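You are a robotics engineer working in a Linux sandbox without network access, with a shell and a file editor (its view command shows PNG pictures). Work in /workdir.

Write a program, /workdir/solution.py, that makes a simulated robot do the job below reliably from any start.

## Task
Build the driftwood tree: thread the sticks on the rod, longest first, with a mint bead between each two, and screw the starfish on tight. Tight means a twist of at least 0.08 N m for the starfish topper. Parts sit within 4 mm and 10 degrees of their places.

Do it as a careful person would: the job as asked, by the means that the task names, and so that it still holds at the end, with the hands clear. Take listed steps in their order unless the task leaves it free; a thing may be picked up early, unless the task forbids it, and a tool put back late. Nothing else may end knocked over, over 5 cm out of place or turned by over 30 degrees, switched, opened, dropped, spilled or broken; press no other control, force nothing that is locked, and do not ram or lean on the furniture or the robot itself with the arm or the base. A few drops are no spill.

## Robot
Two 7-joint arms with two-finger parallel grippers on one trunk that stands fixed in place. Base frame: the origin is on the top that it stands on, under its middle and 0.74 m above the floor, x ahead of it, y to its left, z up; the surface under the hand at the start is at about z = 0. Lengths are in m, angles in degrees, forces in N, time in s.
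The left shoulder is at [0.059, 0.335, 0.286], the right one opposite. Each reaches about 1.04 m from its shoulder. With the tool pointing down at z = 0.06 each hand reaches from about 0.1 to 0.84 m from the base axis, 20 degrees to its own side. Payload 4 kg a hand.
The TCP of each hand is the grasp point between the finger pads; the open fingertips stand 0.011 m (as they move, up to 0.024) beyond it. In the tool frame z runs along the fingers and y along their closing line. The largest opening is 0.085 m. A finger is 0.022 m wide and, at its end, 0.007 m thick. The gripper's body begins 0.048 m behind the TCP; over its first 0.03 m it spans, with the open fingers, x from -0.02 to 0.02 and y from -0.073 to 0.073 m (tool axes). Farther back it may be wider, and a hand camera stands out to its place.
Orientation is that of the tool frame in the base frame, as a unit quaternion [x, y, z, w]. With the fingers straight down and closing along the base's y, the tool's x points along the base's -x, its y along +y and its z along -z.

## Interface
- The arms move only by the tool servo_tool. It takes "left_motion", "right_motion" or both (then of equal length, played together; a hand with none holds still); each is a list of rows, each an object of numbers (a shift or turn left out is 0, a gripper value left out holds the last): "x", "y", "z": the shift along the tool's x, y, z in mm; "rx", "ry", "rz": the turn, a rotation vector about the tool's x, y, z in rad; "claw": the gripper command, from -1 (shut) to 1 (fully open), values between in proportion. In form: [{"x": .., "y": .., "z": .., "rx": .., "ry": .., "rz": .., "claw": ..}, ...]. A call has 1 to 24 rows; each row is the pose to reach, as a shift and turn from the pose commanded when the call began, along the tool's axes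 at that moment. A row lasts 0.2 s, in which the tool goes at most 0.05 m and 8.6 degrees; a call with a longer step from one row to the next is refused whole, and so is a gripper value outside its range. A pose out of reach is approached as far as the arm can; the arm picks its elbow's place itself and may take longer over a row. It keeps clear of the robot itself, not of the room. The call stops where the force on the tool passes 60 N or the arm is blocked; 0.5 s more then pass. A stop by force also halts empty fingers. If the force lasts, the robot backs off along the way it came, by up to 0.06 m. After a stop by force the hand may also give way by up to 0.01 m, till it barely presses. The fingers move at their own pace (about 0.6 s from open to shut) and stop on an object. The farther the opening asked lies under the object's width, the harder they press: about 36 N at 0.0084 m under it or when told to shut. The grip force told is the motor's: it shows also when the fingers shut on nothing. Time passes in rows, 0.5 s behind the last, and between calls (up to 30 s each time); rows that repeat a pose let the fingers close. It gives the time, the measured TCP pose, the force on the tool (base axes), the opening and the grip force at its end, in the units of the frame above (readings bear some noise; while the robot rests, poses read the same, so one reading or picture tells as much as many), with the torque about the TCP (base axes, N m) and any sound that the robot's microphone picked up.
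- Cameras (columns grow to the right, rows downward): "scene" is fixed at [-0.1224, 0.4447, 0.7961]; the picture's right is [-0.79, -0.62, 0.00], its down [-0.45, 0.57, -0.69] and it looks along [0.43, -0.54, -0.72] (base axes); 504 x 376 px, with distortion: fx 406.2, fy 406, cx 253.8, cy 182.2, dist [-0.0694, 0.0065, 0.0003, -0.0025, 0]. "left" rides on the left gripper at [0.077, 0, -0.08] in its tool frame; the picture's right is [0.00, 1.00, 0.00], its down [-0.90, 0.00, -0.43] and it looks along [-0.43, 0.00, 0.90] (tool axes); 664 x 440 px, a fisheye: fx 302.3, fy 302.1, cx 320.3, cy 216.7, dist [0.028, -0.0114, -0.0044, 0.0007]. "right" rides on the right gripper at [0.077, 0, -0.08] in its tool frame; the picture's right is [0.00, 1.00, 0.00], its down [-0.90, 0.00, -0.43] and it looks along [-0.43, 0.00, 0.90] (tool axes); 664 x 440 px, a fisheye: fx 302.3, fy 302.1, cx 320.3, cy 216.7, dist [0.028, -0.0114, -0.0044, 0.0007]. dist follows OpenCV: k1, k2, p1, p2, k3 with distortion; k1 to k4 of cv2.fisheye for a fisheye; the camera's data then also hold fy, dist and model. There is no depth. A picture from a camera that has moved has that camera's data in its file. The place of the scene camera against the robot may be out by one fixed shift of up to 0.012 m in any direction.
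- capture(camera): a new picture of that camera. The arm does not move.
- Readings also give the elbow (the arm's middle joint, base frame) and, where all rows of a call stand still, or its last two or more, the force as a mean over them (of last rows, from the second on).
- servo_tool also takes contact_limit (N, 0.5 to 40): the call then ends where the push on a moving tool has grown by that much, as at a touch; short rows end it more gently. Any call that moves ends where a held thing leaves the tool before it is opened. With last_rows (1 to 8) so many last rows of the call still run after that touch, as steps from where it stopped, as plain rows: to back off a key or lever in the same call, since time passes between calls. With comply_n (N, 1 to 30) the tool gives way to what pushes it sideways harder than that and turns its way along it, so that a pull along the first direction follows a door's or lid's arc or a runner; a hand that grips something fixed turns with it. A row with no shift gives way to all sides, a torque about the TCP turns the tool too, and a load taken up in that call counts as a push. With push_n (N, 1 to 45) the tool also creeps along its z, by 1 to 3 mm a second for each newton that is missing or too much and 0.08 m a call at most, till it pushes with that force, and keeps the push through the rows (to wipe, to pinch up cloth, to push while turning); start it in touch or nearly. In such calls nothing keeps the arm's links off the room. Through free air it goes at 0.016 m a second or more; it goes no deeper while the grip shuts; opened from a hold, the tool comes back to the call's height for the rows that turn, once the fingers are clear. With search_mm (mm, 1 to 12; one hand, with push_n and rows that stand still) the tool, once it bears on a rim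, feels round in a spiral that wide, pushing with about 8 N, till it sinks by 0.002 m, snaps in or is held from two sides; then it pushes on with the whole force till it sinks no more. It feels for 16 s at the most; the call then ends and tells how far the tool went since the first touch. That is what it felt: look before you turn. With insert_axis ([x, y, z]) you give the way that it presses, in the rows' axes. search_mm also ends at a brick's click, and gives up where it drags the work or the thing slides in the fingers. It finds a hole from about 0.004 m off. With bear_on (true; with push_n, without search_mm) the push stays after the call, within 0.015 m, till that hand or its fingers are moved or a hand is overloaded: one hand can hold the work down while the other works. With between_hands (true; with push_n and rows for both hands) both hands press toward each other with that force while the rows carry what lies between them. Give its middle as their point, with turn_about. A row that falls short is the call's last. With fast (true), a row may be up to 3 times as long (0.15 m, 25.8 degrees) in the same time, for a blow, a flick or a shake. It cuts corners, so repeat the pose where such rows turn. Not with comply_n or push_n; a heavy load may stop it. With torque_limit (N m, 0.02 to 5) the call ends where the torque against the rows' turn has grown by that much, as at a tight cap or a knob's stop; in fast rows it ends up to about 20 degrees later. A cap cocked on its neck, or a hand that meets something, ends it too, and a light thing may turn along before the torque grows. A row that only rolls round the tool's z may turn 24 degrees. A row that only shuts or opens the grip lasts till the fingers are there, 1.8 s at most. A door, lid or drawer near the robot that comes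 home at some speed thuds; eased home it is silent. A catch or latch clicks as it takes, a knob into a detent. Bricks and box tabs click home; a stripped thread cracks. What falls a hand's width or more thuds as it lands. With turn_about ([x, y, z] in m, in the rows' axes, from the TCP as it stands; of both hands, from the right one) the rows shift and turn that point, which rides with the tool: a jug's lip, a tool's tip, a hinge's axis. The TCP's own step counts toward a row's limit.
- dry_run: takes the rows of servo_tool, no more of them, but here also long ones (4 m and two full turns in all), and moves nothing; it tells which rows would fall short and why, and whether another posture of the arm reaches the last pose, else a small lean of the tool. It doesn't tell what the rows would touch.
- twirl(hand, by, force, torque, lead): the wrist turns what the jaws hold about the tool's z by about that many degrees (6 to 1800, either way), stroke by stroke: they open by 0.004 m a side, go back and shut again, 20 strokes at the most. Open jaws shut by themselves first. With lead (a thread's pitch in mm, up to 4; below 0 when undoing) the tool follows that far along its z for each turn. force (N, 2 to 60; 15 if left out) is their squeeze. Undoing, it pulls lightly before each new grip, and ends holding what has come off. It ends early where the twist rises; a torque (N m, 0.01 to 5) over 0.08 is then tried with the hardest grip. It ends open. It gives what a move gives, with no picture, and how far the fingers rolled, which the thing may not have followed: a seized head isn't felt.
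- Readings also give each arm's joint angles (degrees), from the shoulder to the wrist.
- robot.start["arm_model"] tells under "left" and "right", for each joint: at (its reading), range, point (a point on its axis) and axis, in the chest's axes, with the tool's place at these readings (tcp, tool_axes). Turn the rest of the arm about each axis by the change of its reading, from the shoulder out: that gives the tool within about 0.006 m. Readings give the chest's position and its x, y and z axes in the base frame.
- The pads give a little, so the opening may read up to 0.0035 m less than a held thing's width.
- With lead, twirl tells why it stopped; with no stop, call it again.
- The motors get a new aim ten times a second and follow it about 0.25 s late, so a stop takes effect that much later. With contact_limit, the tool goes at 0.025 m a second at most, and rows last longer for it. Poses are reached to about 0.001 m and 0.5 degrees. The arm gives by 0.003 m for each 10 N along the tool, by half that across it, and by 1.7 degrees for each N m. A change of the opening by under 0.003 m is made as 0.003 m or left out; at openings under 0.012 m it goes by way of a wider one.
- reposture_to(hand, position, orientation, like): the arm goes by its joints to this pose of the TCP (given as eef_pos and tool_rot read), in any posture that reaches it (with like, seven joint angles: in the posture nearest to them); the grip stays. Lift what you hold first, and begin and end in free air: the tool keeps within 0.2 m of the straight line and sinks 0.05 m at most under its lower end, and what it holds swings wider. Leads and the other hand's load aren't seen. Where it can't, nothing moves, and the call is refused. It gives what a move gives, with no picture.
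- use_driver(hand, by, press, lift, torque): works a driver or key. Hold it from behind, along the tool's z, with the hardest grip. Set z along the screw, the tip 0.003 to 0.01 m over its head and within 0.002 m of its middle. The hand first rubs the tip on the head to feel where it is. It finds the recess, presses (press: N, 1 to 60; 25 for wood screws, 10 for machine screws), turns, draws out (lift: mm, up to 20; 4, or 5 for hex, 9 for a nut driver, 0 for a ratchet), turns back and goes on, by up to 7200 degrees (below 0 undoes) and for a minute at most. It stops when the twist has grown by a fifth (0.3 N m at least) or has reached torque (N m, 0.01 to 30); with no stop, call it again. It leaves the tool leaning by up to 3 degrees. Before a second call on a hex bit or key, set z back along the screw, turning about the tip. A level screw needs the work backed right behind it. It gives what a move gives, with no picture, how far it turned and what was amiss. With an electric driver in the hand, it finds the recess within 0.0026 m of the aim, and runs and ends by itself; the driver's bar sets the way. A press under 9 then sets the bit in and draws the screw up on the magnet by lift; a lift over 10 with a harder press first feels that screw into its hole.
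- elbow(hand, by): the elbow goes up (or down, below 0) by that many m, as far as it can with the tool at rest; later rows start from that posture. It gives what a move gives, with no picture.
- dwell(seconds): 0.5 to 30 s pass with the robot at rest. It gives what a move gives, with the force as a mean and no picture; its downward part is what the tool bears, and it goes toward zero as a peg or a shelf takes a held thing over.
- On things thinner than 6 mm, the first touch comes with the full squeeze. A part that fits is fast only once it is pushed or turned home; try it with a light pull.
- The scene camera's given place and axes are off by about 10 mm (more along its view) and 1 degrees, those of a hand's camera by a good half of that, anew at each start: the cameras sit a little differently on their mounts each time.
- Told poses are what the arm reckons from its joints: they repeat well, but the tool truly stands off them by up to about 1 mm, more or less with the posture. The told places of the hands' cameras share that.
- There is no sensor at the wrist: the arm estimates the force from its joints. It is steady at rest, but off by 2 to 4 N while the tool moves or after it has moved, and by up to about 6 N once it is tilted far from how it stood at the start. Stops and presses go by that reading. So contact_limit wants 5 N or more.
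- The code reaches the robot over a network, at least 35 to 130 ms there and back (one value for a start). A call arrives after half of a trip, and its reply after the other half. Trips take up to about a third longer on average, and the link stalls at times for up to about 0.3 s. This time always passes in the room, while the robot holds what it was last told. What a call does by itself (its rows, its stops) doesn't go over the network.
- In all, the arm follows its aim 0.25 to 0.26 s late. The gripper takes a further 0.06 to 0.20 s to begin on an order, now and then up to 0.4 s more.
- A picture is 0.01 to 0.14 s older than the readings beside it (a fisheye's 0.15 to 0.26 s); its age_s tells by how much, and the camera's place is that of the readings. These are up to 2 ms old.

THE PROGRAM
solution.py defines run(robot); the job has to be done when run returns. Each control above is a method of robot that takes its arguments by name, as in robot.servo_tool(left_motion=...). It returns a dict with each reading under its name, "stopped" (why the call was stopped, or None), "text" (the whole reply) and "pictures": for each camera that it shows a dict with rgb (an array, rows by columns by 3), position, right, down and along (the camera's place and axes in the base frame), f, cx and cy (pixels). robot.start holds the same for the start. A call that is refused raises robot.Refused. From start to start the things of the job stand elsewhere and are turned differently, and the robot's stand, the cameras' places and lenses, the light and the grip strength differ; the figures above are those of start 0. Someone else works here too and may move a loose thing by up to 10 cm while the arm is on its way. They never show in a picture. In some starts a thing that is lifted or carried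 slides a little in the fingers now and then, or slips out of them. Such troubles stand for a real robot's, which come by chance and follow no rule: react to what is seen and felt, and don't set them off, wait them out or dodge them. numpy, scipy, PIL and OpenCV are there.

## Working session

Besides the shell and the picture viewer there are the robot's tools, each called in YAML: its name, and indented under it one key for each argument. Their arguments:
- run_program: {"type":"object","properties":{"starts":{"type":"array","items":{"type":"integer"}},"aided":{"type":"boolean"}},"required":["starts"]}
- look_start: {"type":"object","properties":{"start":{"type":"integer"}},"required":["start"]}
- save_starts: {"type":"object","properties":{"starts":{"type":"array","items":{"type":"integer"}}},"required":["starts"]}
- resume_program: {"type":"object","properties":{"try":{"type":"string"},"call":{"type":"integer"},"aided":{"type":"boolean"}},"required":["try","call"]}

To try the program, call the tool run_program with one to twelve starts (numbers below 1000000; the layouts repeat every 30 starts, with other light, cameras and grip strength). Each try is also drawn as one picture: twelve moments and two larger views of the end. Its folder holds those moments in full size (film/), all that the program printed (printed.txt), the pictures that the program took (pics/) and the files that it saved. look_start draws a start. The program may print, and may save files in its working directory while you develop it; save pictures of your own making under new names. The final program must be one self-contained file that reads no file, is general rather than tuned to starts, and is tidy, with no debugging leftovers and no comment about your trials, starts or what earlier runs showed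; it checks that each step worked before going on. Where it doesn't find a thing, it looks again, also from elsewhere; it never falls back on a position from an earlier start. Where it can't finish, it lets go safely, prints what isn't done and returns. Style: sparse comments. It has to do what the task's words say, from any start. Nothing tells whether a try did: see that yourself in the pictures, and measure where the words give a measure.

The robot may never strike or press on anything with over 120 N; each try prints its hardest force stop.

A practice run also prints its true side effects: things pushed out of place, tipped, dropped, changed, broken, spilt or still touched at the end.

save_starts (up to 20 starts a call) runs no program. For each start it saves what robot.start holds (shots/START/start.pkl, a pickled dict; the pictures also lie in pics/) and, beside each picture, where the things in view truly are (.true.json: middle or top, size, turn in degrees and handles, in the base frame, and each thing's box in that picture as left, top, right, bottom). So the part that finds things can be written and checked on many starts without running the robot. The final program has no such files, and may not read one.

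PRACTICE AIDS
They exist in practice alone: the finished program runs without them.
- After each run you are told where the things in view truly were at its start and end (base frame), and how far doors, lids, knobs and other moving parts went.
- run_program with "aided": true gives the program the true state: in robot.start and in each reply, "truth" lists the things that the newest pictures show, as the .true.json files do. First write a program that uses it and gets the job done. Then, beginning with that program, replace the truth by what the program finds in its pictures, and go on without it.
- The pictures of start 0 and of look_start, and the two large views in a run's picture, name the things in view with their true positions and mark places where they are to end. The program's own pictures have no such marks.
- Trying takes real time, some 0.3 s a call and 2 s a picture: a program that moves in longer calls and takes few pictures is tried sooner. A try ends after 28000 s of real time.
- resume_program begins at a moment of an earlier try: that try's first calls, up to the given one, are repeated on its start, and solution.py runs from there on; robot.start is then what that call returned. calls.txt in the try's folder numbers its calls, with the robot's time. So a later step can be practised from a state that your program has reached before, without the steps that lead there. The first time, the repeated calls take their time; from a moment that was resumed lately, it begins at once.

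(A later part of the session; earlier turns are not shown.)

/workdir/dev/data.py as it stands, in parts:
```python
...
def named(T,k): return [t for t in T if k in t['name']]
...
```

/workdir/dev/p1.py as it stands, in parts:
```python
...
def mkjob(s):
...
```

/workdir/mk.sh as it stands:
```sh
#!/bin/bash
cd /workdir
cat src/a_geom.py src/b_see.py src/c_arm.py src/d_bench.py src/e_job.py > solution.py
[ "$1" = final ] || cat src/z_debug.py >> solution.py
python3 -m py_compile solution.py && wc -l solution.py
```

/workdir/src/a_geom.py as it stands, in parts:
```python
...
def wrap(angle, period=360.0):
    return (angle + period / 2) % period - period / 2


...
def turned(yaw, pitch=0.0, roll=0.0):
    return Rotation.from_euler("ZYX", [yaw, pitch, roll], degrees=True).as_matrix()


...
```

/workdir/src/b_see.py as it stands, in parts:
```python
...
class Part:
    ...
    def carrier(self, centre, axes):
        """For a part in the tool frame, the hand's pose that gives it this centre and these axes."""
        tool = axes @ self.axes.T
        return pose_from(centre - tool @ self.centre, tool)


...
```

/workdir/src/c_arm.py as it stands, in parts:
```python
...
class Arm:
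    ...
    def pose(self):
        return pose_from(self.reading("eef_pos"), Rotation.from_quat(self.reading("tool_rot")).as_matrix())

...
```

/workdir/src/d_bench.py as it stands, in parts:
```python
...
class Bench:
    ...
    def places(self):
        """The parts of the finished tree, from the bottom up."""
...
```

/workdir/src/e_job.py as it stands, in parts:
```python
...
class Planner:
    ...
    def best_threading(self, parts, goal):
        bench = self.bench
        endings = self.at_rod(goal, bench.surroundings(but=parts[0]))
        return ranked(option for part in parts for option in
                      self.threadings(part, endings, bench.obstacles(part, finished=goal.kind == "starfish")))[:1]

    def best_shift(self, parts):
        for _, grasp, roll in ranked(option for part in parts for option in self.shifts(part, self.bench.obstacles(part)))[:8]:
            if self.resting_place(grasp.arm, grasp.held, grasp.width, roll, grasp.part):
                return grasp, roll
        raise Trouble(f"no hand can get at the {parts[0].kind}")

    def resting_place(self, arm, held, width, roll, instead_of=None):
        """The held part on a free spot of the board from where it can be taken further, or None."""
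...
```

```bash
cd /workdir; cat src/e_job.py
```

```text
@dataclass
class Grasp:
    """A way to take a part; held is the part in the tool frame."""
    arm: Arm
    part: Part
    held: Part
    width: float

    @property
    def pose(self):
        return self.held.carrier(self.part.centre, self.part.axes)


def grips(part, by_tips=False):
    """Where a part can be pinched: the closing line, the spot, the width and how far the pads may reach below."""
    x, y, z = part.axes.T
    if part.kind == "starfish":
        found = [(y, part.centre, part.size[1], 0.022)]
        found += [(x, part.centre + height * z, span, 0.008) for span, height in STAR_TIPS if by_tips]
    elif part.kind == "stick":
        found = [(heading(part.yaw + 90), part.centre, STICK_WIDTH, 0.007)]
    else:
        lines = [heading(a) for a in range(0, 180, 15)] if part.upright else [x]
        found = [(line, part.centre, BEAD_WIDTH, 0.01) for line in lines]
    return [(way * line, *more) for line, *more in found for way in (1, -1) if abs(line[2]) < 0.7]


def leans_for(part):
    """Leans at which the rod passes the hand while it holds a part at its place."""
    if part.kind == "starfish":
        return (0,)
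    depth = ROD_TOP - part.centre[2]
    return (12, 26, 36, 40)[int(depth > 0.05) + int(depth > 0.108):]


def column(pose, height):
    return np.array([shifted(pose, UP * height * share) for share in (0, 0.2, 0.5, 1)])


def merit(gaps, rooms, enough=0.015):
    if gaps.min() < 0.001 or rooms.min() < 0:
        return -np.inf
    return 2 * min(gaps.min() / enough, 1) + min(rooms.min() / 25, 1)


def ranked(options):
    return sorted((option for option in options if option[0] > -np.inf), key=lambda option: -option[0])


class Planner:
    """Chooses grasps and places."""

    def __init__(self, bench):
        self.bench = bench

    def vantage(self, arm, target, way, heights):
        """A pose whose camera looks down on a target from a side, or None."""
        bench = self.bench
        for height in heights:
            eye = target + height * UP + 0.08 * heading(way)
            poses = np.array([pose_with(CAMERA_AT, eye, yaw, lean) for yaw in range(0, 360, 15) for lean in range(-35, 11, 15)])
            gaps, rooms = bench.leeway(arm, poses, hand_balls(0.085), bench.obstacles() + arm_boxes(bench.other(arm)))
            aim = tool_axes(poses) @ CAMERA_AXES[:, 2] @ unit(target - eye)
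            usable = (gaps > 0.025) & (rooms > 5) & (aim > 0.88)
            if usable.any():
                scores = 10 * aim + np.minimum(rooms / 25, 1) - abs(wrap(poses[:, 3] - arm.pose[3])) / 200
                return poses[usable][scores[usable].argmax()]
        return None

    def grasp(self, arm, part, grip, lean):
        """The hand on a grip, with its pads' lowest corner just clear of what the part rests on."""
        line, place, width, reach = grip
        slope = np.degrees(np.arcsin(line[2]))
        roll = slope - np.clip(slope, -15, 15)
        tool = turned(bearing(line) - 90, 0, roll) @ turned(0, -lean) @ FINGERS_DOWN
        ground = part.bottom[2] if part.sure else ground_under(place, self.bench.middle)
        reach = np.clip(place[2] - ground - 0.0013 - width / 2 * abs(tool[2, 1]), 0.005, reach)
        sin, cos = np.sin(np.radians(abs(lean))), np.cos(np.radians(lean))
        bite = 0.002 if part.kind == "stick" else 0.0035
        x = max(0.0, PAD_HALF - (reach - bite * cos) / (sin + 1e-9))
        pad = [np.copysign(x, lean), 0, finger_tip(width) - (reach - (PAD_HALF - x) * sin) / cos]
        return Grasp(arm, part, part.in_tool(pose_from(place - tool @ pad, tool)), width)

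    def at_part(self, grasp, boxes):
        own_side = grasp.arm.side * (grasp.part.centre[1] - self.bench.middle[1]) > 0
        balls = hand_balls(grasp.width + SLACK)
        return merit(*self.bench.leeway(grasp.arm, column(grasp.pose, HOVER), balls, boxes)) + 0.5 * own_side

    def at_rod(self, goal, boxes):
        """For each arm and lean, how good the hand's headings are that set a part in its place."""
        scores = {}
        for arm, lean, grip in itertools.product(self.bench.arms, leans_for(goal), grips(goal)):
            grasp = self.grasp(arm, goal, grip, lean)
            poses = column(grasp.pose, ROD_TOP + 0.02 - goal.bottom[2])
            score = merit(*self.bench.leeway(arm, poses, hand_balls(grasp.width + SLACK), boxes), enough=0.03)
            scores.setdefault((arm, lean), []).append((score - lean / 100, grasp.pose[3]))
        return scores

    def threadings(self, part, endings, boxes):
        """Ways to bring an upright part onto the rod: merit, grasp and the hand's heading there."""
        for ((arm, lean), ends), grip in itertools.product(endings.items(), grips(part)):
            grasp = self.grasp(arm, part, grip, lean)
            yaw = grasp.pose[3]
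            score, end = max((score - abs(wrap(end - yaw)) / 300, end) for score, end in ends)
            yield score + self.at_part(grasp, boxes), grasp, end

    def shifts(self, part, boxes):
        """Ways to set a part down elsewhere, upright if possible: merit, grasp and the roll that it will rest at."""
        rolls = {"stick": (0, 180), "bead": (0, 180, 90, -90), "starfish": (0, 90, -90)}[part.kind]
        for arm, lean, grip in itertools.product(self.bench.arms, range(-60, 51, 5), grips(part, by_tips=True)):
            grasp = self.grasp(arm, part, grip, lean)
            balls = hand_balls(grasp.width)
            score = self.at_part(grasp, boxes) - abs(lean) / 100 - (grasp.width > STICK_WIDTH)
            for roll in (0,) if part.sure else rolls:
                up = turned(0, 0, roll)[2]
                heights = (balls[:, :3] - grasp.held.centre) @ grasp.held.axes @ up - balls[:, 3] + abs(up) @ part.size / 2
                slant = np.degrees(np.arccos(np.clip(-grasp.held.axes[2] @ up, -1, 1)))
                if slant < 66 and heights[balls[:, 2] < -0.06].min() > 0.008:
                    yield score - (slant / 60) ** 3 + 400 * min(heights.min(), 0) - 3 * (abs(roll) == 90), grasp, roll

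    def best_threading(self, parts, goal):
        bench = self.bench
        endings = self.at_rod(goal, bench.surroundings(but=parts[0]))
        return ranked(option for part in parts for option in
                      self.threadings(part, endings, bench.obstacles(part, finished=goal.kind == "starfish")))[:1]

    def best_shift(self, parts):
        for _, grasp, roll in ranked(option for part in parts for option in self.shifts(part, self.bench.obstacles(part)))[:8]:
            if self.resting_place(grasp.arm, grasp.held, grasp.width, roll, grasp.part):
                return grasp, roll
        raise Trouble(f"no hand can get at the {parts[0].kind}")

    def resting_place(self, arm, held, width, roll, instead_of=None):
        """The held part on a free spot of the board from where it can be taken further, or None."""
        bench = self.bench
        boxes = bench.obstacles(instead_of, finished=held.kind == "starfish")
        height = abs(turned(0, 0, roll)[2]) @ held.size
        spots = grid([*bench.middle, BOARD_TOP + height / 2], 0.1, 0.28, 0.02).reshape(-1, 3)
        options = []
        for axes in (turned(yaw, 0, roll) for yaw in range(0, 360, 15)):
            balls = replace(held, centre=np.zeros(3), axes=axes).balls + np.pad(spots, ((0, 0), (0, 1)))[:, None]
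            poses = held.carrier(np.zeros(3), axes) + np.pad(spots, ((0, 0), (0, 3)))
            free = box_gaps(balls, boxes)
            usable = (free > 0.008) & (joint_room(arm_posture(arm.side, poses)[2]) > 0)
            if usable.any():
                gaps, rooms = np.min([bench.leeway(arm, poses[usable] + [0, 0, lift, 0, 0, 0], hand_balls(width + SLACK), boxes)
                                      for lift in (0, HOVER)], 0)
                scores = np.clip([free[usable] / 0.06, gaps / 0.02, rooms / 15], 0, 1).prod(0)
                options += [(score, place, axes) for score, place in zip(scores, spots[usable]) if score > 0.04]
        np.random.default_rng(0).shuffle(options)
        endings = self.at_rod(next(part for part in bench.places[bench.built:] if part.size == held.size), [bench.leaflet])
        places = []
        for score, place, axes in ranked(options)[:300]:
            part = replace(held, centre=place, axes=axes, sure=False)
            onward = self.shifts(part, boxes) if abs(roll) == 90 else self.threadings(part, endings, boxes)
            places += [(2 * score + option[0], part) for option in ranked(onward)[:1]]
            if len(places) == 24:
                break
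        return ranked(places)[0][1] if places else None


class Job:
    def __init__(self, robot):
        self.link = Link(robot)
        self.arms = [Arm(self.link, name) for name in SIDES]
        self.bench = Bench(self.arms)
        self.planner = Planner(self.bench)
        self.rounds = 0

    # Looking

    def look(self, arm):
        return arm.look().balance(self.bench.middle)

    def find_bench(self):
        for arm in self.arms:
            x, y, z = arm.pose[:3]
            arm.line(np.array([x, y, max(z, 0.35), 15 * arm.side, 0, 0]))
        for x, y, z in ((0.33, 0.22, 0.36), (0.36, 0.17, 0.42), (0.3, 0.27, 0.44)):
            views = []
            for arm in self.arms:
                arm.line(np.array([x, y * arm.side, z, 90 * arm.side, -25, 0]))
                arm.raise_elbow()
                views.append(arm.look())
            feet = [foot for foot in map(find_foot, views) if foot is not None]
            if feet:
                self.bench.middle = np.mean(feet, 0)[:2]
                views = [view.balance(self.bench.middle) for view in views]
                self.bench.leaflet = find_leaflet(views, self.bench.middle)
                return views
        raise Trouble("the slate foot is nowhere to be seen")

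    def circle_rod(self, arm):
        self.clear_for(arm)
        views = []
        for yaw, lean, way in ((70, -15, -90), (110, -25, 0), (140, -8, 180), (190, -15, 90)):
            place = np.r_[self.bench.middle, ROD_TOP + 0.135] + 0.015 * heading(way * arm.side)
            self.bench.travel(arm, pose_with(CAMERA_AT, place, yaw * arm.side, lean))
            views.append(self.look(arm))
        return views

    def get_bearings(self):
        views = self.find_bench()
        for arm in reversed(self.arms):
            views += self.circle_rod(arm)
            calibrate(arm, [view for view in views if view.arm is arm])
            self.bench.middle = arm.rod.copy()
        self.bench.leaflet = find_leaflet(views, self.bench.middle)
        self.take_stock(views)

    def survey(self, arm, target, ways, heights):
        self.clear_for(arm)
        views = []
        for way in ways:
            pose = self.planner.vantage(arm, target, way, heights)
            if pose is not None:
                self.bench.travel(arm, pose)
                arm.open(0.085)
                views.append(self.look(arm))
        return views

    def look_round(self):
        self.rounds += 1
        ways = 130 + 50 * self.rounds + np.array([0, 120, 240])
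        self.take_stock([view for arm in self.arms for view in
                         self.survey(arm, np.r_[self.bench.middle + [0.04, 0.19 * arm.side], 0], ways, (0.42, 0.47))])

    def looks(self, views, kind):
        """Each view with a mask of the known things that could hide such a part or pass for one."""
        bench = self.bench
        boxes = [padded(part) for part in bench.loose if part.sure] + bench.tree() + bench.fixtures()
        return [(view, view.clear_of(boxes + [bench.leaflet] * (kind == "stick"))) for view in views]

    def take_stock(self, views):
        """Finds the loose parts: by their holes, and those that show none by their colour."""
        bench = self.bench
        before, bench.loose = [part for part in bench.loose if part.sure], []
        missing = bench.places[bench.built:]
        sightings = [(unit(view.origin - part.centre)[2], part) for view in views
                     for part in flat_parts(view, bench.middle, bench.middle - [0.02, 0], 0.19, 0.44)]
        for _, part in ranked(sightings):
            for known in before:
                if known.kind == part.kind and np.linalg.norm(known.centre - part.centre) < 0.004 and not part.sure:
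                    part = known
            taken = [other.box for other in bench.loose] + bench.tree() + [bench.leaflet]
            doubted = any(np.linalg.norm(place[:2] - part.centre[:2]) < 0.02 for place in bench.doubts)
            wanted = [goal for goal in missing if goal.size == part.size]
            if part.sure and wanted and not doubted and box_gaps(np.r_[part.centre, 0.004][None, None], taken)[0] > 0:
                bench.loose.append(part)
                missing.remove(wanted[0])
        for goal in {goal.kind: goal for goal in reversed(missing)}.values():
            looks = self.looks(views, goal.kind)
            part = spot(goal, looks, bench.middle, bench.leaflet)
            bench.loose += filter(None, [part and outline(part, looks, bench.middle)])
        TRACE("stock", self)

    def inspect(self, part):
        """Measures from close by how a part lies that is not sure."""
        bench = self.bench
        ways, heights = range(45, 405, 90), (0.2, 0.27, 0.34)
        arm = max(self.arms, key=lambda arm: arm.side * part.centre[1] + sum(
            self.planner.vantage(arm, part.centre, way, heights) is not None for way in ways))
        found = outline(part, self.looks(self.survey(arm, part.centre, ways, heights), part.kind), bench.middle)
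        if found is None:
            raise Trouble(f"the {part.kind} can't be made out")
        part.centre, part.axes, part.sure = found.centre, found.axes, found.sure
        TRACE("inspected", self, arm, part)

    def find_again(self, arm, part):
        view = self.look(arm)
        if part.kind == "starfish" or not part.sure:
            found, misfit = fit_outline(part, [sight_of(part, *self.looks([view], part.kind)[0] if not part.sure else (view, view.unhidden))],
                                        lambda x: (part.centre + np.r_[x[:2], 0] / 1000, turned(x[2]) @ part.axes), [[1, 1, 1]])
            TRACE("note", self, "misfit", round(misfit, 2), np.round(1000 * (found.centre - part.centre), 1))
            near = [found] if misfit < 0.6 else []
        else:
            near = flat_parts(view, self.bench.middle, part.centre[:2], 0.02, 0.02, part.size[0])
        near = [found for found in near if found.kind == part.kind and np.linalg.norm(found.centre - part.centre) < 0.01]
        if not near:
            raise Trouble(f"the {part.kind} is no longer where it was")
        if part.sure:
            part.centre, part.axes = near[0].centre, turned(wrap(near[0].yaw - part.yaw, 180)) @ part.axes
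        TRACE("found", self, arm, part)

    # Moving

    def park(self, arm):
        goal = np.array([0.38, self.bench.middle[1] + 0.45 * arm.side, 0.26, 90 * arm.side, 0, 0])
        if np.linalg.norm(arm.pose[:3] - goal[:3]) > 0.02:
            self.bench.travel(arm, goal)
            arm.raise_elbow()

    def clear_for(self, arm):
        self.park(self.bench.other(arm))

    def pick(self, grasp):
        arm, part = grasp.arm, grasp.part
        self.clear_for(arm)
        hover = shifted(grasp.pose, UP * HOVER)
        arm.open(grasp.width + SLACK)
        self.bench.travel(arm, hover)
        self.bench.doubts.append(part.centre)
        self.find_again(arm, part)
        try:
            arm.lower(grasp.pose, ((0.02, 0.008, 12), (0.005, 0.004, 8), (0, 0.0015, 8)))
            if arm.pose[2] > grasp.pose[2] + 0.004 or (part.sure and not still_there(self.look(arm), part)):
                raise Trouble(f"the {part.kind} is not between the fingers")
            held = part.in_tool(arm.pose)
            arm.shut()
            TRACE("note", self, "shut", arm.width, np.round(1000 * (arm.pose - grasp.pose)[:3], 1))
            if abs(arm.width - grasp.width) > (0.005 if part.sure else grasp.width - 0.01):
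                arm.open(grasp.width + SLACK)
                raise Trouble(f"the fingers missed the {part.kind}")
            arm.load = replace(grasp.held, centre=held.centre * [1, 0, 1] + grasp.held.centre * [0, 1, 0])
            self.bench.loose.remove(part)
            self.bench.doubts.clear()
        finally:
            arm.line(hover, stride=0.015)
        TRACE("held", self, arm)
        arm.check_grip()

    def put_down(self, arm, roll=0):
        part = self.planner.resting_place(arm, arm.load, arm.width, roll)
        if part is None:
            raise Trouble(f"there is no room for the {arm.load.kind}")
        goal = arm.load.carrier(part.centre, part.axes)
        self.bench.travel(arm, shifted(goal, UP * HOVER))
        arm.lower(goal, ((0.012, 0.005, 10), (-0.008, 0.001, 6)))
        TRACE("put", self, arm)
        arm.let_go()
        arm.line(shifted(goal, UP * HOVER), stride=0.015)

    # Building

    def make_handy(self, goal):
        """Plans how a part gets to its place; if need be, it is first set down somewhere else."""
        for _ in range(4):
            parts = [part for part in self.bench.loose if part.size == goal.size]
            if not parts:
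                raise Trouble(f"the next {goal.kind} is not in view")
            if not any(part.sure for part in parts):
                self.inspect(parts[0])
            parts = [part for part in parts if part.sure] or parts
            plans = self.planner.best_threading(parts, goal) if parts[0].sure else []
            if plans:
                return plans[0]
            grasp, roll = self.planner.best_shift(parts)
            TRACE("note", self, "RESCUE", goal.kind, grasp.arm.name, np.round(grasp.pose[3:]), grasp.width, "roll", roll)
            self.pick(grasp)
            self.put_down(grasp.arm, roll)
            self.look_round()
        raise Trouble(f"no hand can bring the {goal.kind} to the rod")

    def bring_to_rod(self):
        """Holds the next part over the rod. Returns the arm and its pose with the part in place."""
        goal = self.bench.places[self.bench.built]
        score, grasp, yaw = self.make_handy(goal)
        TRACE("note", self, "PLAN", self.bench.built, grasp.part.kind, round(score, 2), grasp.arm.name, np.round([*grasp.pose[3:5], yaw]), self.link.state["time"])
        arm, axes = grasp.arm, turned(yaw - grasp.pose[3]) @ grasp.part.axes
        self.pick(grasp)
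        home = arm.load.carrier(np.r_[arm.rod, goal.centre[2]], axes)
        self.bench.travel(arm, shifted(home, UP * (ROD_TOP + 0.02 - goal.bottom[2])))
        TRACE("held", self, arm)
        return arm, home

    def regain(self, arm, seats, width):
        """Feels down the rod for a part that left the fingers over it."""
        for seat in seats:
            if arm.pose[2] > seat[2] - 0.004:
                arm.open(0.06)
                arm.lower(seat, ((0.008, 0.008, 10), (0, 0.001, 6)))
                arm.open(width - 0.009)
                if arm.width > width - 0.004:
                    return True
        return False

    def add_layer(self):
        arm, home = self.bring_to_rod()
        kind, width = arm.load.kind, arm.width
        depth = ROD_TOP - arm.load.in_room(home).bottom[2]
        seat = home.copy()
        try:
            for _ in range(5):
                stopped = arm.lower(seat, ((depth + 0.006, 0.003, 8), (depth - STUD - 0.005, 0.0015, 6),
                                           (0.008, 0.008, 10), (-0.008, 0.001, 6)))
                TRACE("note", self, "lowered", "tip %.1f seat %.1f" % (1000 * (arm.pose[2] - home[2] - depth), 1000 * (arm.pose[2] - home[2])), arm.reading("wrist_force"))
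                if not arm.slipped:
                    if not stopped or arm.pose[2] < seat[2] + 0.005:
                        break
                    arm.feel_for_hole(6)
                    seat[:2] = arm.pose[:2]
                    TRACE("note", self, "search", np.round((arm.pose[:3] - home[:3] - UP * depth) @ turned(home[3]) * 1000, 1), arm.reading("wrist_force"))
                if arm.slipped and not self.regain(arm, [shifted(seat, UP * (depth - STUD)), seat], width):
                    arm.load = None
                    raise Trouble(f"the {kind} slipped out of the fingers")
                if np.linalg.norm(seat - home) > 0.009:
                    raise Trouble(f"the {kind} missed the rod")
            TRACE("held", self, arm)
            if abs(arm.pose[2] - home[2]) > 0.007:
                raise Trouble(f"the {kind} did not come to rest at its height")
            arm.let_go()
            self.bench.built += 1
        finally:
            arm.line(shifted(seat, UP * (depth + 0.02)))

    def top_off(self):
        arm, home = self.bring_to_rod()
        above = arm.pose

        def touch(aside):
            spot = shifted(home, tool_axes(home)[:, 1] * aside)
            arm.line(shifted(spot, UP * 0.009), stride=0.003, contact_limit=8)
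            arm.line(shifted(spot, -UP * 0.012), stride=0.0008, contact_limit=6)
            return arm.pose[2]

        rim = touch(0.0055)
        arm.line(shifted(arm.pose, UP * 0.006))
        sunk = rim - touch(0)
        TRACE("note", self, "rim %.1f sunk %.1f" % (1000 * (rim - home[2]), 1000 * sunk))
        if sunk < 0.002:
            arm.feel_for_hole(6)
            TRACE("note", self, "search", np.round((arm.pose[:3] - [*home[:2], rim]) @ turned(home[3]) * 1000, 1), arm.reading("wrist_force"))
            seated = arm.pose
            arm.line(shifted(seated, UP * 0.002))
            arm.line(shifted(seated, -UP * 0.005), stride=0.0008, contact_limit=6)
            sunk = rim - arm.pose[2]
            TRACE("note", self, "sunk %.1f" % (1000 * sunk))
        TRACE("held", self, arm)
        arm.check_grip()
        if not 0.002 <= sunk < 0.0055:
            arm.line(above)
            raise Trouble("the starfish did not go onto the rod")
        arm.load = None
        centred = np.r_[arm.rod, arm.pose[2:]]
        count = 18 if arm.side < 0 else 8
        for stroke in range(12):
            axis = tool_axes(arm.pose).T @ np.r_[arm.rod - arm.pose[:2], 0]
            stopped = arm.servo([{"rz": np.radians(7.5 * i), "z": i / 48} for i in range(1, count + 1)], torque_limit=0.45, turn_about=axis.tolist())
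            a = arm.twist()
            f = arm.reading("wrist_force")
            arm.open(0.08)
            b = arm.twist()
            TRACE("note", self, "stroke", stroke, bool(stopped), round(a - b, 2), np.round(arm.pose * [1000, 1000, 1000, 1, 1, 1], 1), f, arm.reading("joint angles")[6])
            if a - b > 0.15 and stopped:
                break
            arm.follow(steps(arm.pose, np.r_[arm.rod, arm.pose[2], arm.pose[3] + 180, 0, 0], 0.01, 7.6))
            arm.shut()
            count = 24
        arm.line(shifted(arm.pose, UP * 0.08))
        self.look(arm)

    def insist(self, step):
        """Does a step; after a trouble it frees the hands, looks round and begins the step anew."""
        for tries_left in reversed(range(TRIES)):
            try:
                if tries_left < TRIES - 1:
                    self.free_hands()
                    self.look_round()
                return step()
            except Trouble as trouble:
                TRACE("note", self, "TROUBLE", trouble)
                if not tries_left:
                    raise

    def free_hands(self):
        for arm in self.arms:
            if arm.load is not None:
                arm.shut()
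                if not arm.slipped:
                    self.put_down(arm)
            arm.load = None

    def run(self):
        self.get_bearings()
        self.insist(lambda: self.make_handy(self.bench.places[-1]))
        if SKIP: self.bench.built = 11
        while self.bench.built < len(self.bench.places) - 1:
            self.insist(self.add_layer)
        self.insist(self.top_off)
        for arm in self.arms:
            self.park(arm)
        print("done")


def run(robot):
    Job(robot).run()
```

```bash
cd /workdir; cat src/z_debug.py; cat dev/ed.py dev/o.sh dev/p1.py dev/p2.py dev/off.py
```

```text
import pickle, traceback
class Spy:
    def __init__(s, robot):
        s.r = robot; s.start = robot.start; s.Refused = robot.Refused; s.count = 0; s.log = []
        s.seen = robot.start.get("truth", []); s.everything = list(s.seen)
        s.keep("start", {}, robot.start)
    def keep(s, name, kw, o):
        rec = {k: v for k, v in o.items() if k != "pictures"}
        rec["pictures"] = {c: {k: v for k, v in p.items() if k != "rgb"} for c, p in o.get("pictures", {}).items()}
        rec.update(wall=time.time(), n=s.count, call=name, args=kw, where=[f.name for f in traceback.extract_stack()[-9:-2]])
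        s.log.append(rec)
    def __getattr__(s, name):
        def f(**kw):
            s.count += 1
            o = getattr(s.r, name)(**kw)
            s.keep(name, kw, o)
            if name == "capture":
                s.seen = o.get("truth", []); s.everything += s.seen
            for l in o.get("text", "").split("\n"):
                if l.startswith("heard") or ("search_mm" in kw and not l.startswith(("left", "right", "chest", "time"))): print("   #%d" % s.count, l)
            return o
        return f
SKIP = False
def TRACE(what, job, arm=None, part=None, *more):
    if what == "fit":
        print("  fit", arm.kind, np.round(arm.centre * 1000, 1), np.round(Rotation.from_matrix(arm.axes).as_euler("ZYX", degrees=True)), arm.sure, "misfit %.2f" % part); return
    spy = job.link.robot
    if what == "note":
        print("  #%d" % spy.count, arm, "" if part is None else part, *more); return
    if arm and part is None:
        if arm.load is None: return
        part = arm.load.in_room(arm.pose)
    if what == "stock":
        print("  #%d stock" % spy.count, " ".join("%s%d(%d,%d%s)" % (p.kind[:3], p.size[0] * 1000, *(p.centre[:2] - job.bench.middle) * 1000, "" if p.sure else ",T%d" % np.degrees(np.arccos(p.axes[2, 2]))) for p in sorted(job.bench.loose, key=lambda p: p.size[0])))
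        return
    T = [t for t in spy.log[-1].get("truth", []) if part.kind in t["name"]]
    feet = [t for t in spy.everything if "foot" in t["name"]]
    if not T or not feet:
        return
    t = min(T, key=lambda t: np.linalg.norm(t["centre"] - part.centre))
    e = (t["centre"] - part.centre + np.r_[arm.rod - feet[0]["centre"][:2], 0]) @ turned(arm.pose[3])
    print("  #%d %s: true-est" % (spy.count, what), np.round(e * 1000, 1), "yaw", "-" if part.kind == "bead" else round(wrap(t["yaw"] - part.yaw, 180)), "tilt", t["tilt"])
_run = run
def run(robot):
    np.set_printoptions(suppress=True, linewidth=200)
    spy = Spy(robot)
    import io, contextlib
    buf = io.StringIO()
    try:
        with contextlib.redirect_stdout(buf):
            try:
                _run(spy)
            except Exception:
                print("CRASH", traceback.format_exc())
    finally:
        pickle.dump(spy.log, open("log.pkl", "wb"))
        open("out.txt", "w").write(buf.getvalue())
        print("\n".join(l[:150] for l in buf.getvalue().split("\n")[-3:]))
def sub(f,a,b):
    f='/workdir/src/'+f; s=open(f).read(); assert a in s,(f,a); open(f,'w').write(s.replace(a,b))
def rep(f,a,b,new):
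    f='/workdir/src/'+f; s=open(f).read(); i=s.index(a); open(f,'w').write(s[:i]+new+(s[s.index(b,i+1):] if b else ''))
A,B,C,D,E,Z='a_geom.py','b_see.py','c_arm.py','d_bench.py','e_job.py','z_debug.py'
#!/bin/bash
# o.sh run pattern
for d in /workdir/runs/$1*; do echo "== $(basename $d)"; grep -v '^  File\|^    [a-z^~r_]' $d/out.txt | grep -E "${2:-.}" | sed 's/the force on the tool changed/F/; s/true-est//; s/ [tT]he force on the tool change//' | cut -c1-${3:-200}; done
import sys; sys.path.insert(0,'/workdir/dev')
from data import *
exec(src("a","b","c","d","e")); TRACE=lambda *a: None
def mkjob(s):
    T=layout('start%d'%s)
    st=pickle.load(open(f'/workdir/shots/{s%30}/start.pkl','rb'))
    class R: start=st
    job=Job(R); b=job.bench
    b.middle=np.array(named(T,'foot')[0]['centre'][:2])
    for a in job.arms: a.rod=b.middle.copy()
    lf=named(T,'leaflet')[0]
    axes=turned(lf['yaw']+90,LEAFLET_LEAN)
    foot=np.array(lf['centre'])-axes@[0.002,0,0.149]
    b.leaflet=(foot+axes@[0.02,0,0.15],axes,(0.04,lf['size'][0]+0.03,0.3))
    for t in T:
        c=np.array(t['centre'])
        if 'stick' in t['name']: b.loose.append(Part('stick',c-[0,0,0.0005],turned(t['yaw']),(min(STICK_LENGTHS,key=lambda l:abs(l-t['size'][0])),STICK_WIDTH,STICK_HEIGHT)))
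        if 'bead' in t['name']: b.loose.append(Part('bead',c,np.eye(3),(BEAD_WIDTH,BEAD_WIDTH,BEAD_HEIGHT)))
        if 'starfish' in t['name']: b.loose.append(Part('starfish',c,turned(t['yaw']),STAR_SIZE))
    return job,T
if __name__=='__main__':
    job,T=mkjob(1); b=job.bench
    print(b.middle,b.leaflet)
    p=[p for p in b.loose if p.size[0]==0.165][0]
    for arm in job.arms:
        for yaw in (p.yaw,p.yaw+180):
            g=Grasp(arm,p,yaw,36,pad_point(36,0.025,0.0052),0.025)
            col=column(g.pose,0.07)
            print(arm.name,round(yaw),b.leeway(arm,col,hand_balls(0.039),b.foot()+b.tree()+b.surroundings(but=p)),arm_posture(arm.side,col)[2][0])
        for yaw in (66,246):
            low=pose_with(g.tool_point,[*arm.rod,0.0875],yaw,36); col=column(low,0.167)
            print(' rod',arm.name,yaw,b.leeway(arm,col,hand_balls(0.039),b.surroundings()),arm_posture(arm.side,col)[2][[0,-1]])
from p1 import *
import time,sys
for s in map(int,sys.argv[1:]):
    job,T=mkjob(s); b=job.bench; P=job.planner; out=[]; t0=time.time()
    st=named(T,'starfish')[0]
    if st['tilt']>20:
        p=[p for p in b.loose if p.kind=='starfish'][0]; y=wrap(st['yaw']-90,180)+90; p.axes=turned(y,0,st['tilt'])
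    for n,k in enumerate([11]+list(range(12))):
        goal=b.places[k]
        for attempt in range(2):
            parts=[p for p in b.loose if p.size==goal.size]
            o=P.best_threading(parts,goal)
            if o: break
            try:
                g=P.rescue(parts); q=P.resting_place(g.arm,g.held,g.width,g.part); b.loose.remove(g.part); b.loose.append(q)
                out.append('[R%d %s %s -> %s %s]'%(k,g.arm.name[0],np.round(g.pose[3:]),np.round((q.centre[:2]-b.middle)*1000),np.round(g.held.carrier(q.centre,q.axes)[3:])))
            except Trouble as e: out.append('FAIL%d'%k); break
        if n==0: continue
        if o:
            sc,g,yaw=o; p=g.part
            if attempt or k==11 or sc<4: out.append('%d:%s%d/%d>%d(%.1f)'%(k,g.arm.name[0],g.pose[3]%360,round(g.pose[4]),round(yaw)%360,sc))
        else: p=parts[0]
        b.loose.remove(p); b.built+=1
    print(s,b.middle,' '.join(out),round(time.time()-t0,1))
from data import *
exec(src("a","b","c","d","e")); exec(src("z").split("_run = run")[0])
def job_of(d):
    d=glob.glob('/workdir/runs/'+d.replace('_','_start'))[0]
    C=load(d); L=pickle.load(open(d+'/log.pkl','rb'))
    class R: start=L[0]; count=0
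    job=Job(R); b=job.bench; arms={a.name:a for a in job.arms}; V={}
    T=layout(d); b.middle=np.array(named(T,'foot')[0]['centre'][:2])
    for r in C:
        job.link.state=r; V[r['n']]=View(pic(r),arms[r['cam']]).balance(b.middle); V[r['n']].rec=r
    first=[v for v in V.values() if 'get_bearings' in v.rec['where']]
    for a in reversed(job.arms): calibrate(a,[v for v in first if v.arm is a]); b.middle=a.rod.copy()
    b.leaflet=find_leaflet(first,b.middle)
    return job,V,first,L
```

```bash
cd /workdir/dev; nproc; cat > p2.py <<'EOF'
from p1 import *
import time,sys
np.set_printoptions(suppress=True,linewidth=200)
for s in map(int,sys.argv[1:]):
    job,T=mkjob(s); b=job.bench; P=job.planner; out=[]; t0=time.time()
    st=named(T,'starfish')[0]
    if st['tilt']>20:
        p=[p for p in b.loose if p.kind=='starfish'][0]; y=wrap(st['yaw']-90,180)+90; p.axes=turned(y,0,st['tilt']); p.sure=False
        if s==18: p.centre=np.array([.4266,.075,.0263]); p.axes=turned(74,23,54)
    for n,k in enumerate([11]+list(range(12))):
        goal=b.places[k]; o=None
        for attempt in range(4):
            parts=[p for p in b.loose if p.size==goal.size]
            parts=[p for p in parts if p.sure] or parts
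            o=P.best_threading(parts,goal) if parts[0].sure else []
            if o: break
            try:
                t1=time.time()
                g,roll=P.best_shift(parts); q=P.resting_place(g.arm,g.held,g.width,roll,g.part); b.loose.remove(g.part); b.loose.append(q)
                out.append('[R%d %s w%d %s roll%d-> %s %s %.0fs]'%(k,g.arm.name[0],g.width*1000,np.round(g.pose[3:]),roll,np.round((q.centre[:2]-b.middle)*1000),np.round(g.held.carrier(q.centre,q.axes)[3:]),time.time()-t1))
                q.sure=abs(roll)!=90
            except Trouble as e: out.append('FAIL%d'%k); break
        if n==0: continue
        if o:
            sc,g,yaw=o[0]; p=g.part
            if attempt or k==11 or sc<3.5: out.append('%d:%s%d/%d>%d(%.1f)'%(k,g.arm.name[0],g.pose[3]%360,round(g.pose[4]),round(yaw)%360,sc))
        else: p=parts[0]
        b.loose.remove(p); b.built+=1
    print(s,b.middle,' '.join(out),round(time.time()-t0,1),flush=True)
EOF
export OMP_NUM_THREADS=1 OPENBLAS_NUM_THREADS=1; seq 0 29 | xargs -P 4 -n 4 python3 p2.py 2>&1 | sort -n
```

```text
2
0 [ 0.27 -0.02] 0:l92/36>98(3.5) 11:l144/0>90(4.8) 5.0
1 [0.27 0.03] 11:l108/0>90(6.3) 5.1
2 [0.27 0.08] [R6 r w25 [-87. -20.   0.] roll0-> [100. 280.] [-90. -20.   0.] 3s] 6:l90/26>80(6.1) 11:r267/0>270(6.5) 7.8
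3 [ 0.32 -0.02] 11:r176/0>270(6.2) 5.1
4 [0.27 0.03] 11:r195/0>270(6.2) 5.1
5 [0.27 0.03] [R11 r w54 [-87.  -5.   0.] roll0-> [ 100. -140.] [180.  -5.   0.] 2s] 11:r270/0>270(6.5) 7.0
6 [0.27 0.03] 11:r173/0>270(5.0) 5.2
7 [0.27 0.03] 11:r144/0>270(5.7) 5.1
8 [0.32 0.03] 11:l213/0>90(6.1) 5.2
9 [ 0.27 -0.02] [R11 r w54 [176.  -0.   0.] roll0-> [ 100. -160.] [180.  -0.   0.] 2s] 11:r270/0>270(6.5) 7.0
10 [0.27 0.03] 11:r185/0>270(4.7) 5.1
11 [ 0.27 -0.07] [R11 r w16 [-83. -10.  -0.] roll0-> [ 100. -140.] [-90. -10.   0.] 2s] 11:r270/0>270(6.4) 6.8
12 [ 0.37 -0.07] 11:r177/0>270(6.2) 5.2
13 [ 0.27 -0.02] [R0 l w25 [87. 15.  0.] roll0-> [-20. 280.] [135.  15.   0.] 2s] 0:r135/36>278(4.7) 11:r158/0>270(4.4) 7.0
14 [0.37 0.03] 11:r253/0>270(6.4) 5.1
15 [0.27 0.03] [R2 l w25 [111.  -0.   0.] roll0-> [ -80. -140.] [ 0. -0.  0.] 2s] 2:l180/36>246(5.4) [R6 r w25 [-125.   20.    0.] roll0-> [100. 280.] [15. 20. -0.] 3s] 6:l194/26>260(6.0) 11:r279/0>270(6.5) 10.4
16 [0.27 0.08] [R6 r w25 [-87. -20.   0.] roll0-> [100. 280.] [-90. -20.   0.] 3s] 6:l90/26>80(6.1) 11:l226/0>90(5.1) 7.7
17 [0.32 0.03] 11:r252/0>270(5.2) 5.0
18 [0.27 0.03] [R11 r w35 [-17. -10.  -8.] roll0-> [ 100. -140.] [109.  44.  12.] 2s] 11:r195/0>270(6.2) 6.6
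19 [ 0.27 -0.07] 11:r199/0>270(6.1) 3.6
20 [0.32 0.03] [R11 r w35 [169.  -5.  -0.] roll0-> [ 40. 280.] [-45. -58.   0.] 1s] 11:l225/0>90(5.7) 5.6
21 [0.27 0.03] [R11 r w16 [105.   5.   0.] roll0-> [ 100. -140.] [-90.   5.  -0.] 2s] 11:r270/0>270(6.5) 7.1
22 [0.32 0.08] [R11 r w16 [-106.   -0.    0.] roll0-> [ 100. -140.] [-90.  -0.   0.] 2s] [R6 r w25 [-81.  -0.   0.] roll0-> [-60. 200.] [-120.   -0.    0.] 2s] 6:l240/36>260(6.1) 11:r270/0>270(6.5) 9.1
23 [0.27 0.08] [R6 r w25 [-87. -20.   0.] roll0-> [100. 280.] [-90. -20.   0.] 1s] 6:l90/26>80(6.1) 11:r244/0>270(6.4) 3.8
24 [ 0.32 -0.02] 11:r218/0>270(5.3) 5.0
25 [0.27 0.03] [R11 r w16 [-91.  -0.   0.] roll0-> [ 100. -140.] [-90.  -0.   0.] 2s] [R6 r w25 [-121.   -5.    0.] roll0-> [ 20. 280.] [-135.   -5.    0.] 3s] 6:l225/26>260(6.1) 11:r270/0>270(6.5) 9.6
26 [0.32 0.03] 11:r209/0>270(5.7) 4.9
27 [0.37 0.13] [R11 r w16 [-101.   -5.    0.] roll0-> [ 100. -140.] [-90.  -5.   0.] 1s] 11:r270/0>270(6.5) 4.0
28 [0.27 0.03] [R11 r w16 [176.  -0.   0.] roll0-> [100.  80.] [165.  -0.   0.] 2s] 11:l165/0>90(6.2) 7.0
29 [0.27 0.08] [R6 r w25 [-87. -20.   0.] roll0-> [100. 280.] [-90. -20.   0.] 3s] 6:l90/26>80(6.1) 11:r256/0>270(6.4) 7.8
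```

```bash
cd /workdir; ./mk.sh
```

```text
1425 solution.py
```

run_program:
  starts: [61,63,78,80]
  aided: true

```text
start 61: the program ran to its end; ended at 812 s after 347 calls; force stops 0; side effects: dt star is still touched; picture: runs/019_start61/film.png
truly, at the start (base frame, m): driftwood stick middle [0.243, 0.245, 0.019], turned -88.0 degrees; mint barrel bead middle [0.308, -0.155, 0.02], turned -90.0 degrees; driftwood stick middle [0.187, -0.185, 0.019], turned -92.0 degrees; mint barrel bead middle [0.308, -0.21, 0.02], turned -90.0 degrees; driftwood stick middle [0.359, 0.235, 0.019], turned -93.0 degrees; mint barrel bead middle [0.308, -0.265, 0.02], turned -90.0 degrees; driftwood stick middle [0.183, 0.23, 0.019], turned -87.0 degrees; mint barrel bead middle [0.376, -0.167, 0.02], turned -179.0 degrees; driftwood stick middle [0.248, -0.205, 0.019], turned -86.0 degrees; mint barrel bead middle [0.363, -0.24, 0.02], turned -90.0 degrees; driftwood stick middle [0.301, 0.18, 0.019], turned -93.0 degrees; starfish topper middle [0.382, 0.032, 0.044], turned -72.0 degrees; driftwood tree leaflet middle [0.536, 0.041, 0.133], turned -90.0 degrees; slate tree foot middle [0.268, 0.03, 0.115], turned -90.0 degrees; driftwood project board middle [0.268, 0.03, 0.011], turned -90.0 degrees
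truly, at the end (base frame, m): driftwood stick middle [0.381, 0.482, 0.076], turned 157.0 degrees; mint barrel bead middle [0.381, 0.481, 0.09], turned 143.0 degrees; driftwood stick middle [0.381, 0.482, 0.105], turned 124.0 degrees; mint barrel bead middle [0.381, 0.481, 0.119], turned 143.0 degrees; driftwood stick middle [0.381, 0.481, 0.134], turned -11.0 degrees; mint barrel bead middle [0.38, 0.479, 0.177], turned 141.0 degrees; driftwood stick middle [0.381, 0.479, 0.162], turned 138.0 degrees; mint barrel bead middle [0.381, 0.48, 0.148], turned 59.0 degrees; driftwood stick middle [0.381, 0.479, 0.191], turned 176.0 degrees; mint barrel bead middle [0.381, 0.479, 0.206], turned 141.0 degrees; driftwood stick middle [0.381, 0.479, 0.22], turned 143.0 degrees; starfish topper middle [0.382, 0.478, 0.259], turned -75.0 degrees; slate tree foot middle [0.381, 0.48, 0.132], turned 149.0 degrees
  #341 stroke 11 False 0.08 [268.4  29.5 243.7  30.2  -0.   -0.1] [-0.2 -1.3 -0.2] 89.7
done

start 63: the program ran to its end; ended at 783 s after 344 calls; force stops 0; side effects: dt star is still touched; picture: runs/019_start63/film.png
truly, at the start (base frame, m): driftwood stick middle [0.293, 0.195, 0.019], turned -88.0 degrees; mint barrel bead middle [0.358, -0.205, 0.02], turned -90.0 degrees; driftwood stick middle [0.237, -0.235, 0.019], turned -92.0 degrees; mint barrel bead middle [0.358, -0.26, 0.02], turned -90.0 degrees; driftwood stick middle [0.409, 0.185, 0.019], turned -93.0 degrees; mint barrel bead middle [0.371, -0.332, 0.02], turned 2.0 degrees; driftwood stick middle [0.233, 0.18, 0.019], turned -87.0 degrees; mint barrel bead middle [0.413, -0.23, 0.02], turned -90.0 degrees; driftwood stick middle [0.298, -0.255, 0.019], turned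 -86.0 degrees; mint barrel bead middle [0.401, -0.289, 0.02], turned -169.0 degrees; driftwood stick middle [0.351, 0.13, 0.019], turned -93.0 degrees; starfish topper middle [0.43, -0.117, 0.044], turned 176.0 degrees; driftwood tree leaflet middle [0.574, -0.038, 0.133], turned -90.0 degrees; slate tree foot middle [0.318, -0.02, 0.115], turned -90.0 degrees; driftwood project board middle [0.318, -0.02, 0.011], turned -90.0 degrees
truly, at the end (base frame, m): driftwood stick middle [0.38, -0.47, 0.075], turned 176.0 degrees; mint barrel bead middle [0.38, -0.47, 0.09], turned 166.0 degrees; driftwood stick middle [0.381, -0.469, 0.104], turned 145.0 degrees; mint barrel bead middle [0.38, -0.469, 0.119], turned 168.0 degrees; driftwood stick middle [0.381, -0.47, 0.133], turned -170.0 degrees; mint barrel bead middle [0.38, -0.469, 0.205], turned -79.0 degrees; driftwood stick middle [0.379, -0.469, 0.162], turned 160.0 degrees; mint barrel bead middle [0.38, -0.47, 0.148], turned 170.0 degrees; driftwood stick middle [0.38, -0.469, 0.191], turned -164.0 degrees; mint barrel bead middle [0.38, -0.469, 0.177], turned 91.0 degrees; driftwood stick middle [0.38, -0.468, 0.22], turned 164.0 degrees; starfish topper middle [0.38, -0.468, 0.258], turned -75.0 degrees; slate tree foot middle [0.38, -0.469, 0.132], turned 170.0 degrees
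  #339 stroke 11 True -0.15 [ 318.9  -19.5  243.7 -170.6   -0.     0. ] [-1.3 -0.6 -1.3] -42.6
done

start 78: the program ran to its end; ended at 1025 s after 453 calls; force stops 0; side effects: dt star is still touched; picture: runs/019_start78/film.png
truly, at the start (base frame, m): driftwood stick middle [0.243, 0.245, 0.019], turned -88.0 degrees; mint barrel bead middle [0.308, -0.155, 0.02], turned -90.0 degrees; driftwood stick middle [0.187, -0.185, 0.019], turned -92.0 degrees; mint barrel bead middle [0.308, -0.21, 0.02], turned -90.0 degrees; driftwood stick middle [0.349, 0.227, 0.019], turned -90.0 degrees; mint barrel bead middle [0.308, -0.265, 0.02], turned -90.0 degrees; driftwood stick middle [0.183, 0.23, 0.019], turned -87.0 degrees; mint barrel bead middle [0.363, -0.18, 0.02], turned -90.0 degrees; driftwood stick middle [0.257, -0.196, 0.019], turned -106.0 degrees; mint barrel bead middle [0.363, -0.24, 0.02], turned -90.0 degrees; driftwood stick middle [0.301, 0.18, 0.019], turned -93.0 degrees; starfish topper middle [0.427, 0.076, 0.027], turned -100.0 degrees; driftwood tree leaflet middle [0.528, 0.03, 0.133], turned -90.0 degrees; slate tree foot middle [0.268, 0.03, 0.115], turned -90.0 degrees; driftwood project board middle [0.268, 0.03, 0.011], turned -90.0 degrees
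truly, at the end (base frame, m): driftwood stick middle [0.383, -0.422, 0.075], turned -171.0 degrees; mint barrel bead middle [0.382, -0.421, 0.205], turned -178.0 degrees; driftwood stick middle [0.383, -0.42, 0.104], turned 156.0 degrees; mint barrel bead middle [0.383, -0.421, 0.176], turned -170.0 degrees; driftwood stick middle [0.383, -0.422, 0.133], turned -159.0 degrees; mint barrel bead middle [0.382, -0.422, 0.118], turned -178.0 degrees; driftwood stick middle [0.383, -0.422, 0.162], turned 171.0 degrees; mint barrel bead middle [0.383, -0.422, 0.147], turned -178.0 degrees; driftwood stick middle [0.382, -0.422, 0.191], turned -151.0 degrees; driftwood stick middle [0.382, -0.421, 0.22], turned 175.0 degrees; starfish topper middle [0.382, -0.421, 0.258], turned 105.0 degrees; slate tree foot middle [0.382, -0.421, 0.132], turned -178.0 degrees
  #448 stroke 11 True -0.09 [268.2  29.6 243.6 177.5  -0.1   0.2] [ 0.4 -0.2  1.5] -66.1
done

start 80: the program ran to its end; ended at 500 s after 278 calls; force stops 0; side effects: none; picture: runs/019_start80/film.png
truly, at the start (base frame, m): driftwood stick middle [0.293, 0.245, 0.019], turned -88.0 degrees; mint barrel bead middle [0.358, -0.155, 0.02], turned -90.0 degrees; driftwood stick middle [0.237, -0.185, 0.019], turned -92.0 degrees; mint barrel bead middle [0.358, -0.21, 0.02], turned -90.0 degrees; driftwood stick middle [0.409, 0.235, 0.019], turned -93.0 degrees; mint barrel bead middle [0.358, -0.265, 0.02], turned -90.0 degrees; driftwood stick middle [0.216, 0.22, 0.019], turned 61.0 degrees; mint barrel bead middle [0.413, -0.18, 0.02], turned -90.0 degrees; driftwood stick middle [0.298, -0.205, 0.019], turned -86.0 degrees; mint barrel bead middle [0.413, -0.24, 0.02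], turned -90.0 degrees; driftwood stick middle [0.348, 0.165, 0.019], turned 110.0 degrees; starfish topper middle [0.48, -0.122, 0.025], turned 79.0 degrees; driftwood tree leaflet middle [0.583, 0.026, 0.133], turned -90.0 degrees; slate tree foot middle [0.318, 0.03, 0.115], turned -90.0 degrees; driftwood project board middle [0.318, 0.03, 0.011], turned -90.0 degrees
truly, at the end (base frame, m): driftwood stick middle [0.293, 0.245, 0.019], turned -88.0 degrees; mint barrel bead middle [0.358, -0.155, 0.02], turned -90.0 degrees; driftwood stick middle [0.237, -0.185, 0.019], turned -92.0 degrees; mint barrel bead middle [0.358, -0.21, 0.02], turned -90.0 degrees; driftwood stick middle [0.409, 0.235, 0.019], turned -93.0 degrees; mint barrel bead middle [0.358, -0.265, 0.02], turned -90.0 degrees; driftwood stick middle [0.216, 0.22, 0.019], turned 61.0 degrees; mint barrel bead middle [0.413, -0.18, 0.02], turned -90.0 degrees; driftwood stick middle [0.298, -0.205, 0.019], turned -86.0 degrees; mint barrel bead middle [0.413, -0.24, 0.02], turned -90.0 degrees; driftwood stick middle [0.348, 0.165, 0.019], turned 110.0 degrees; starfish topper middle [0.477, -0.111, 0.008], turned -31.0 degrees; driftwood tree leaflet middle [0.595, 0.028, 0.133], turned -88.0 degrees; slate tree foot middle [0.318, 0.03, 0.115], turned -90.0 degrees; driftwood project board middle [0.318, 0.03, 0.011], turned -90.0 degrees
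<run_path>.Trouble: no hand can get at the starfish
```

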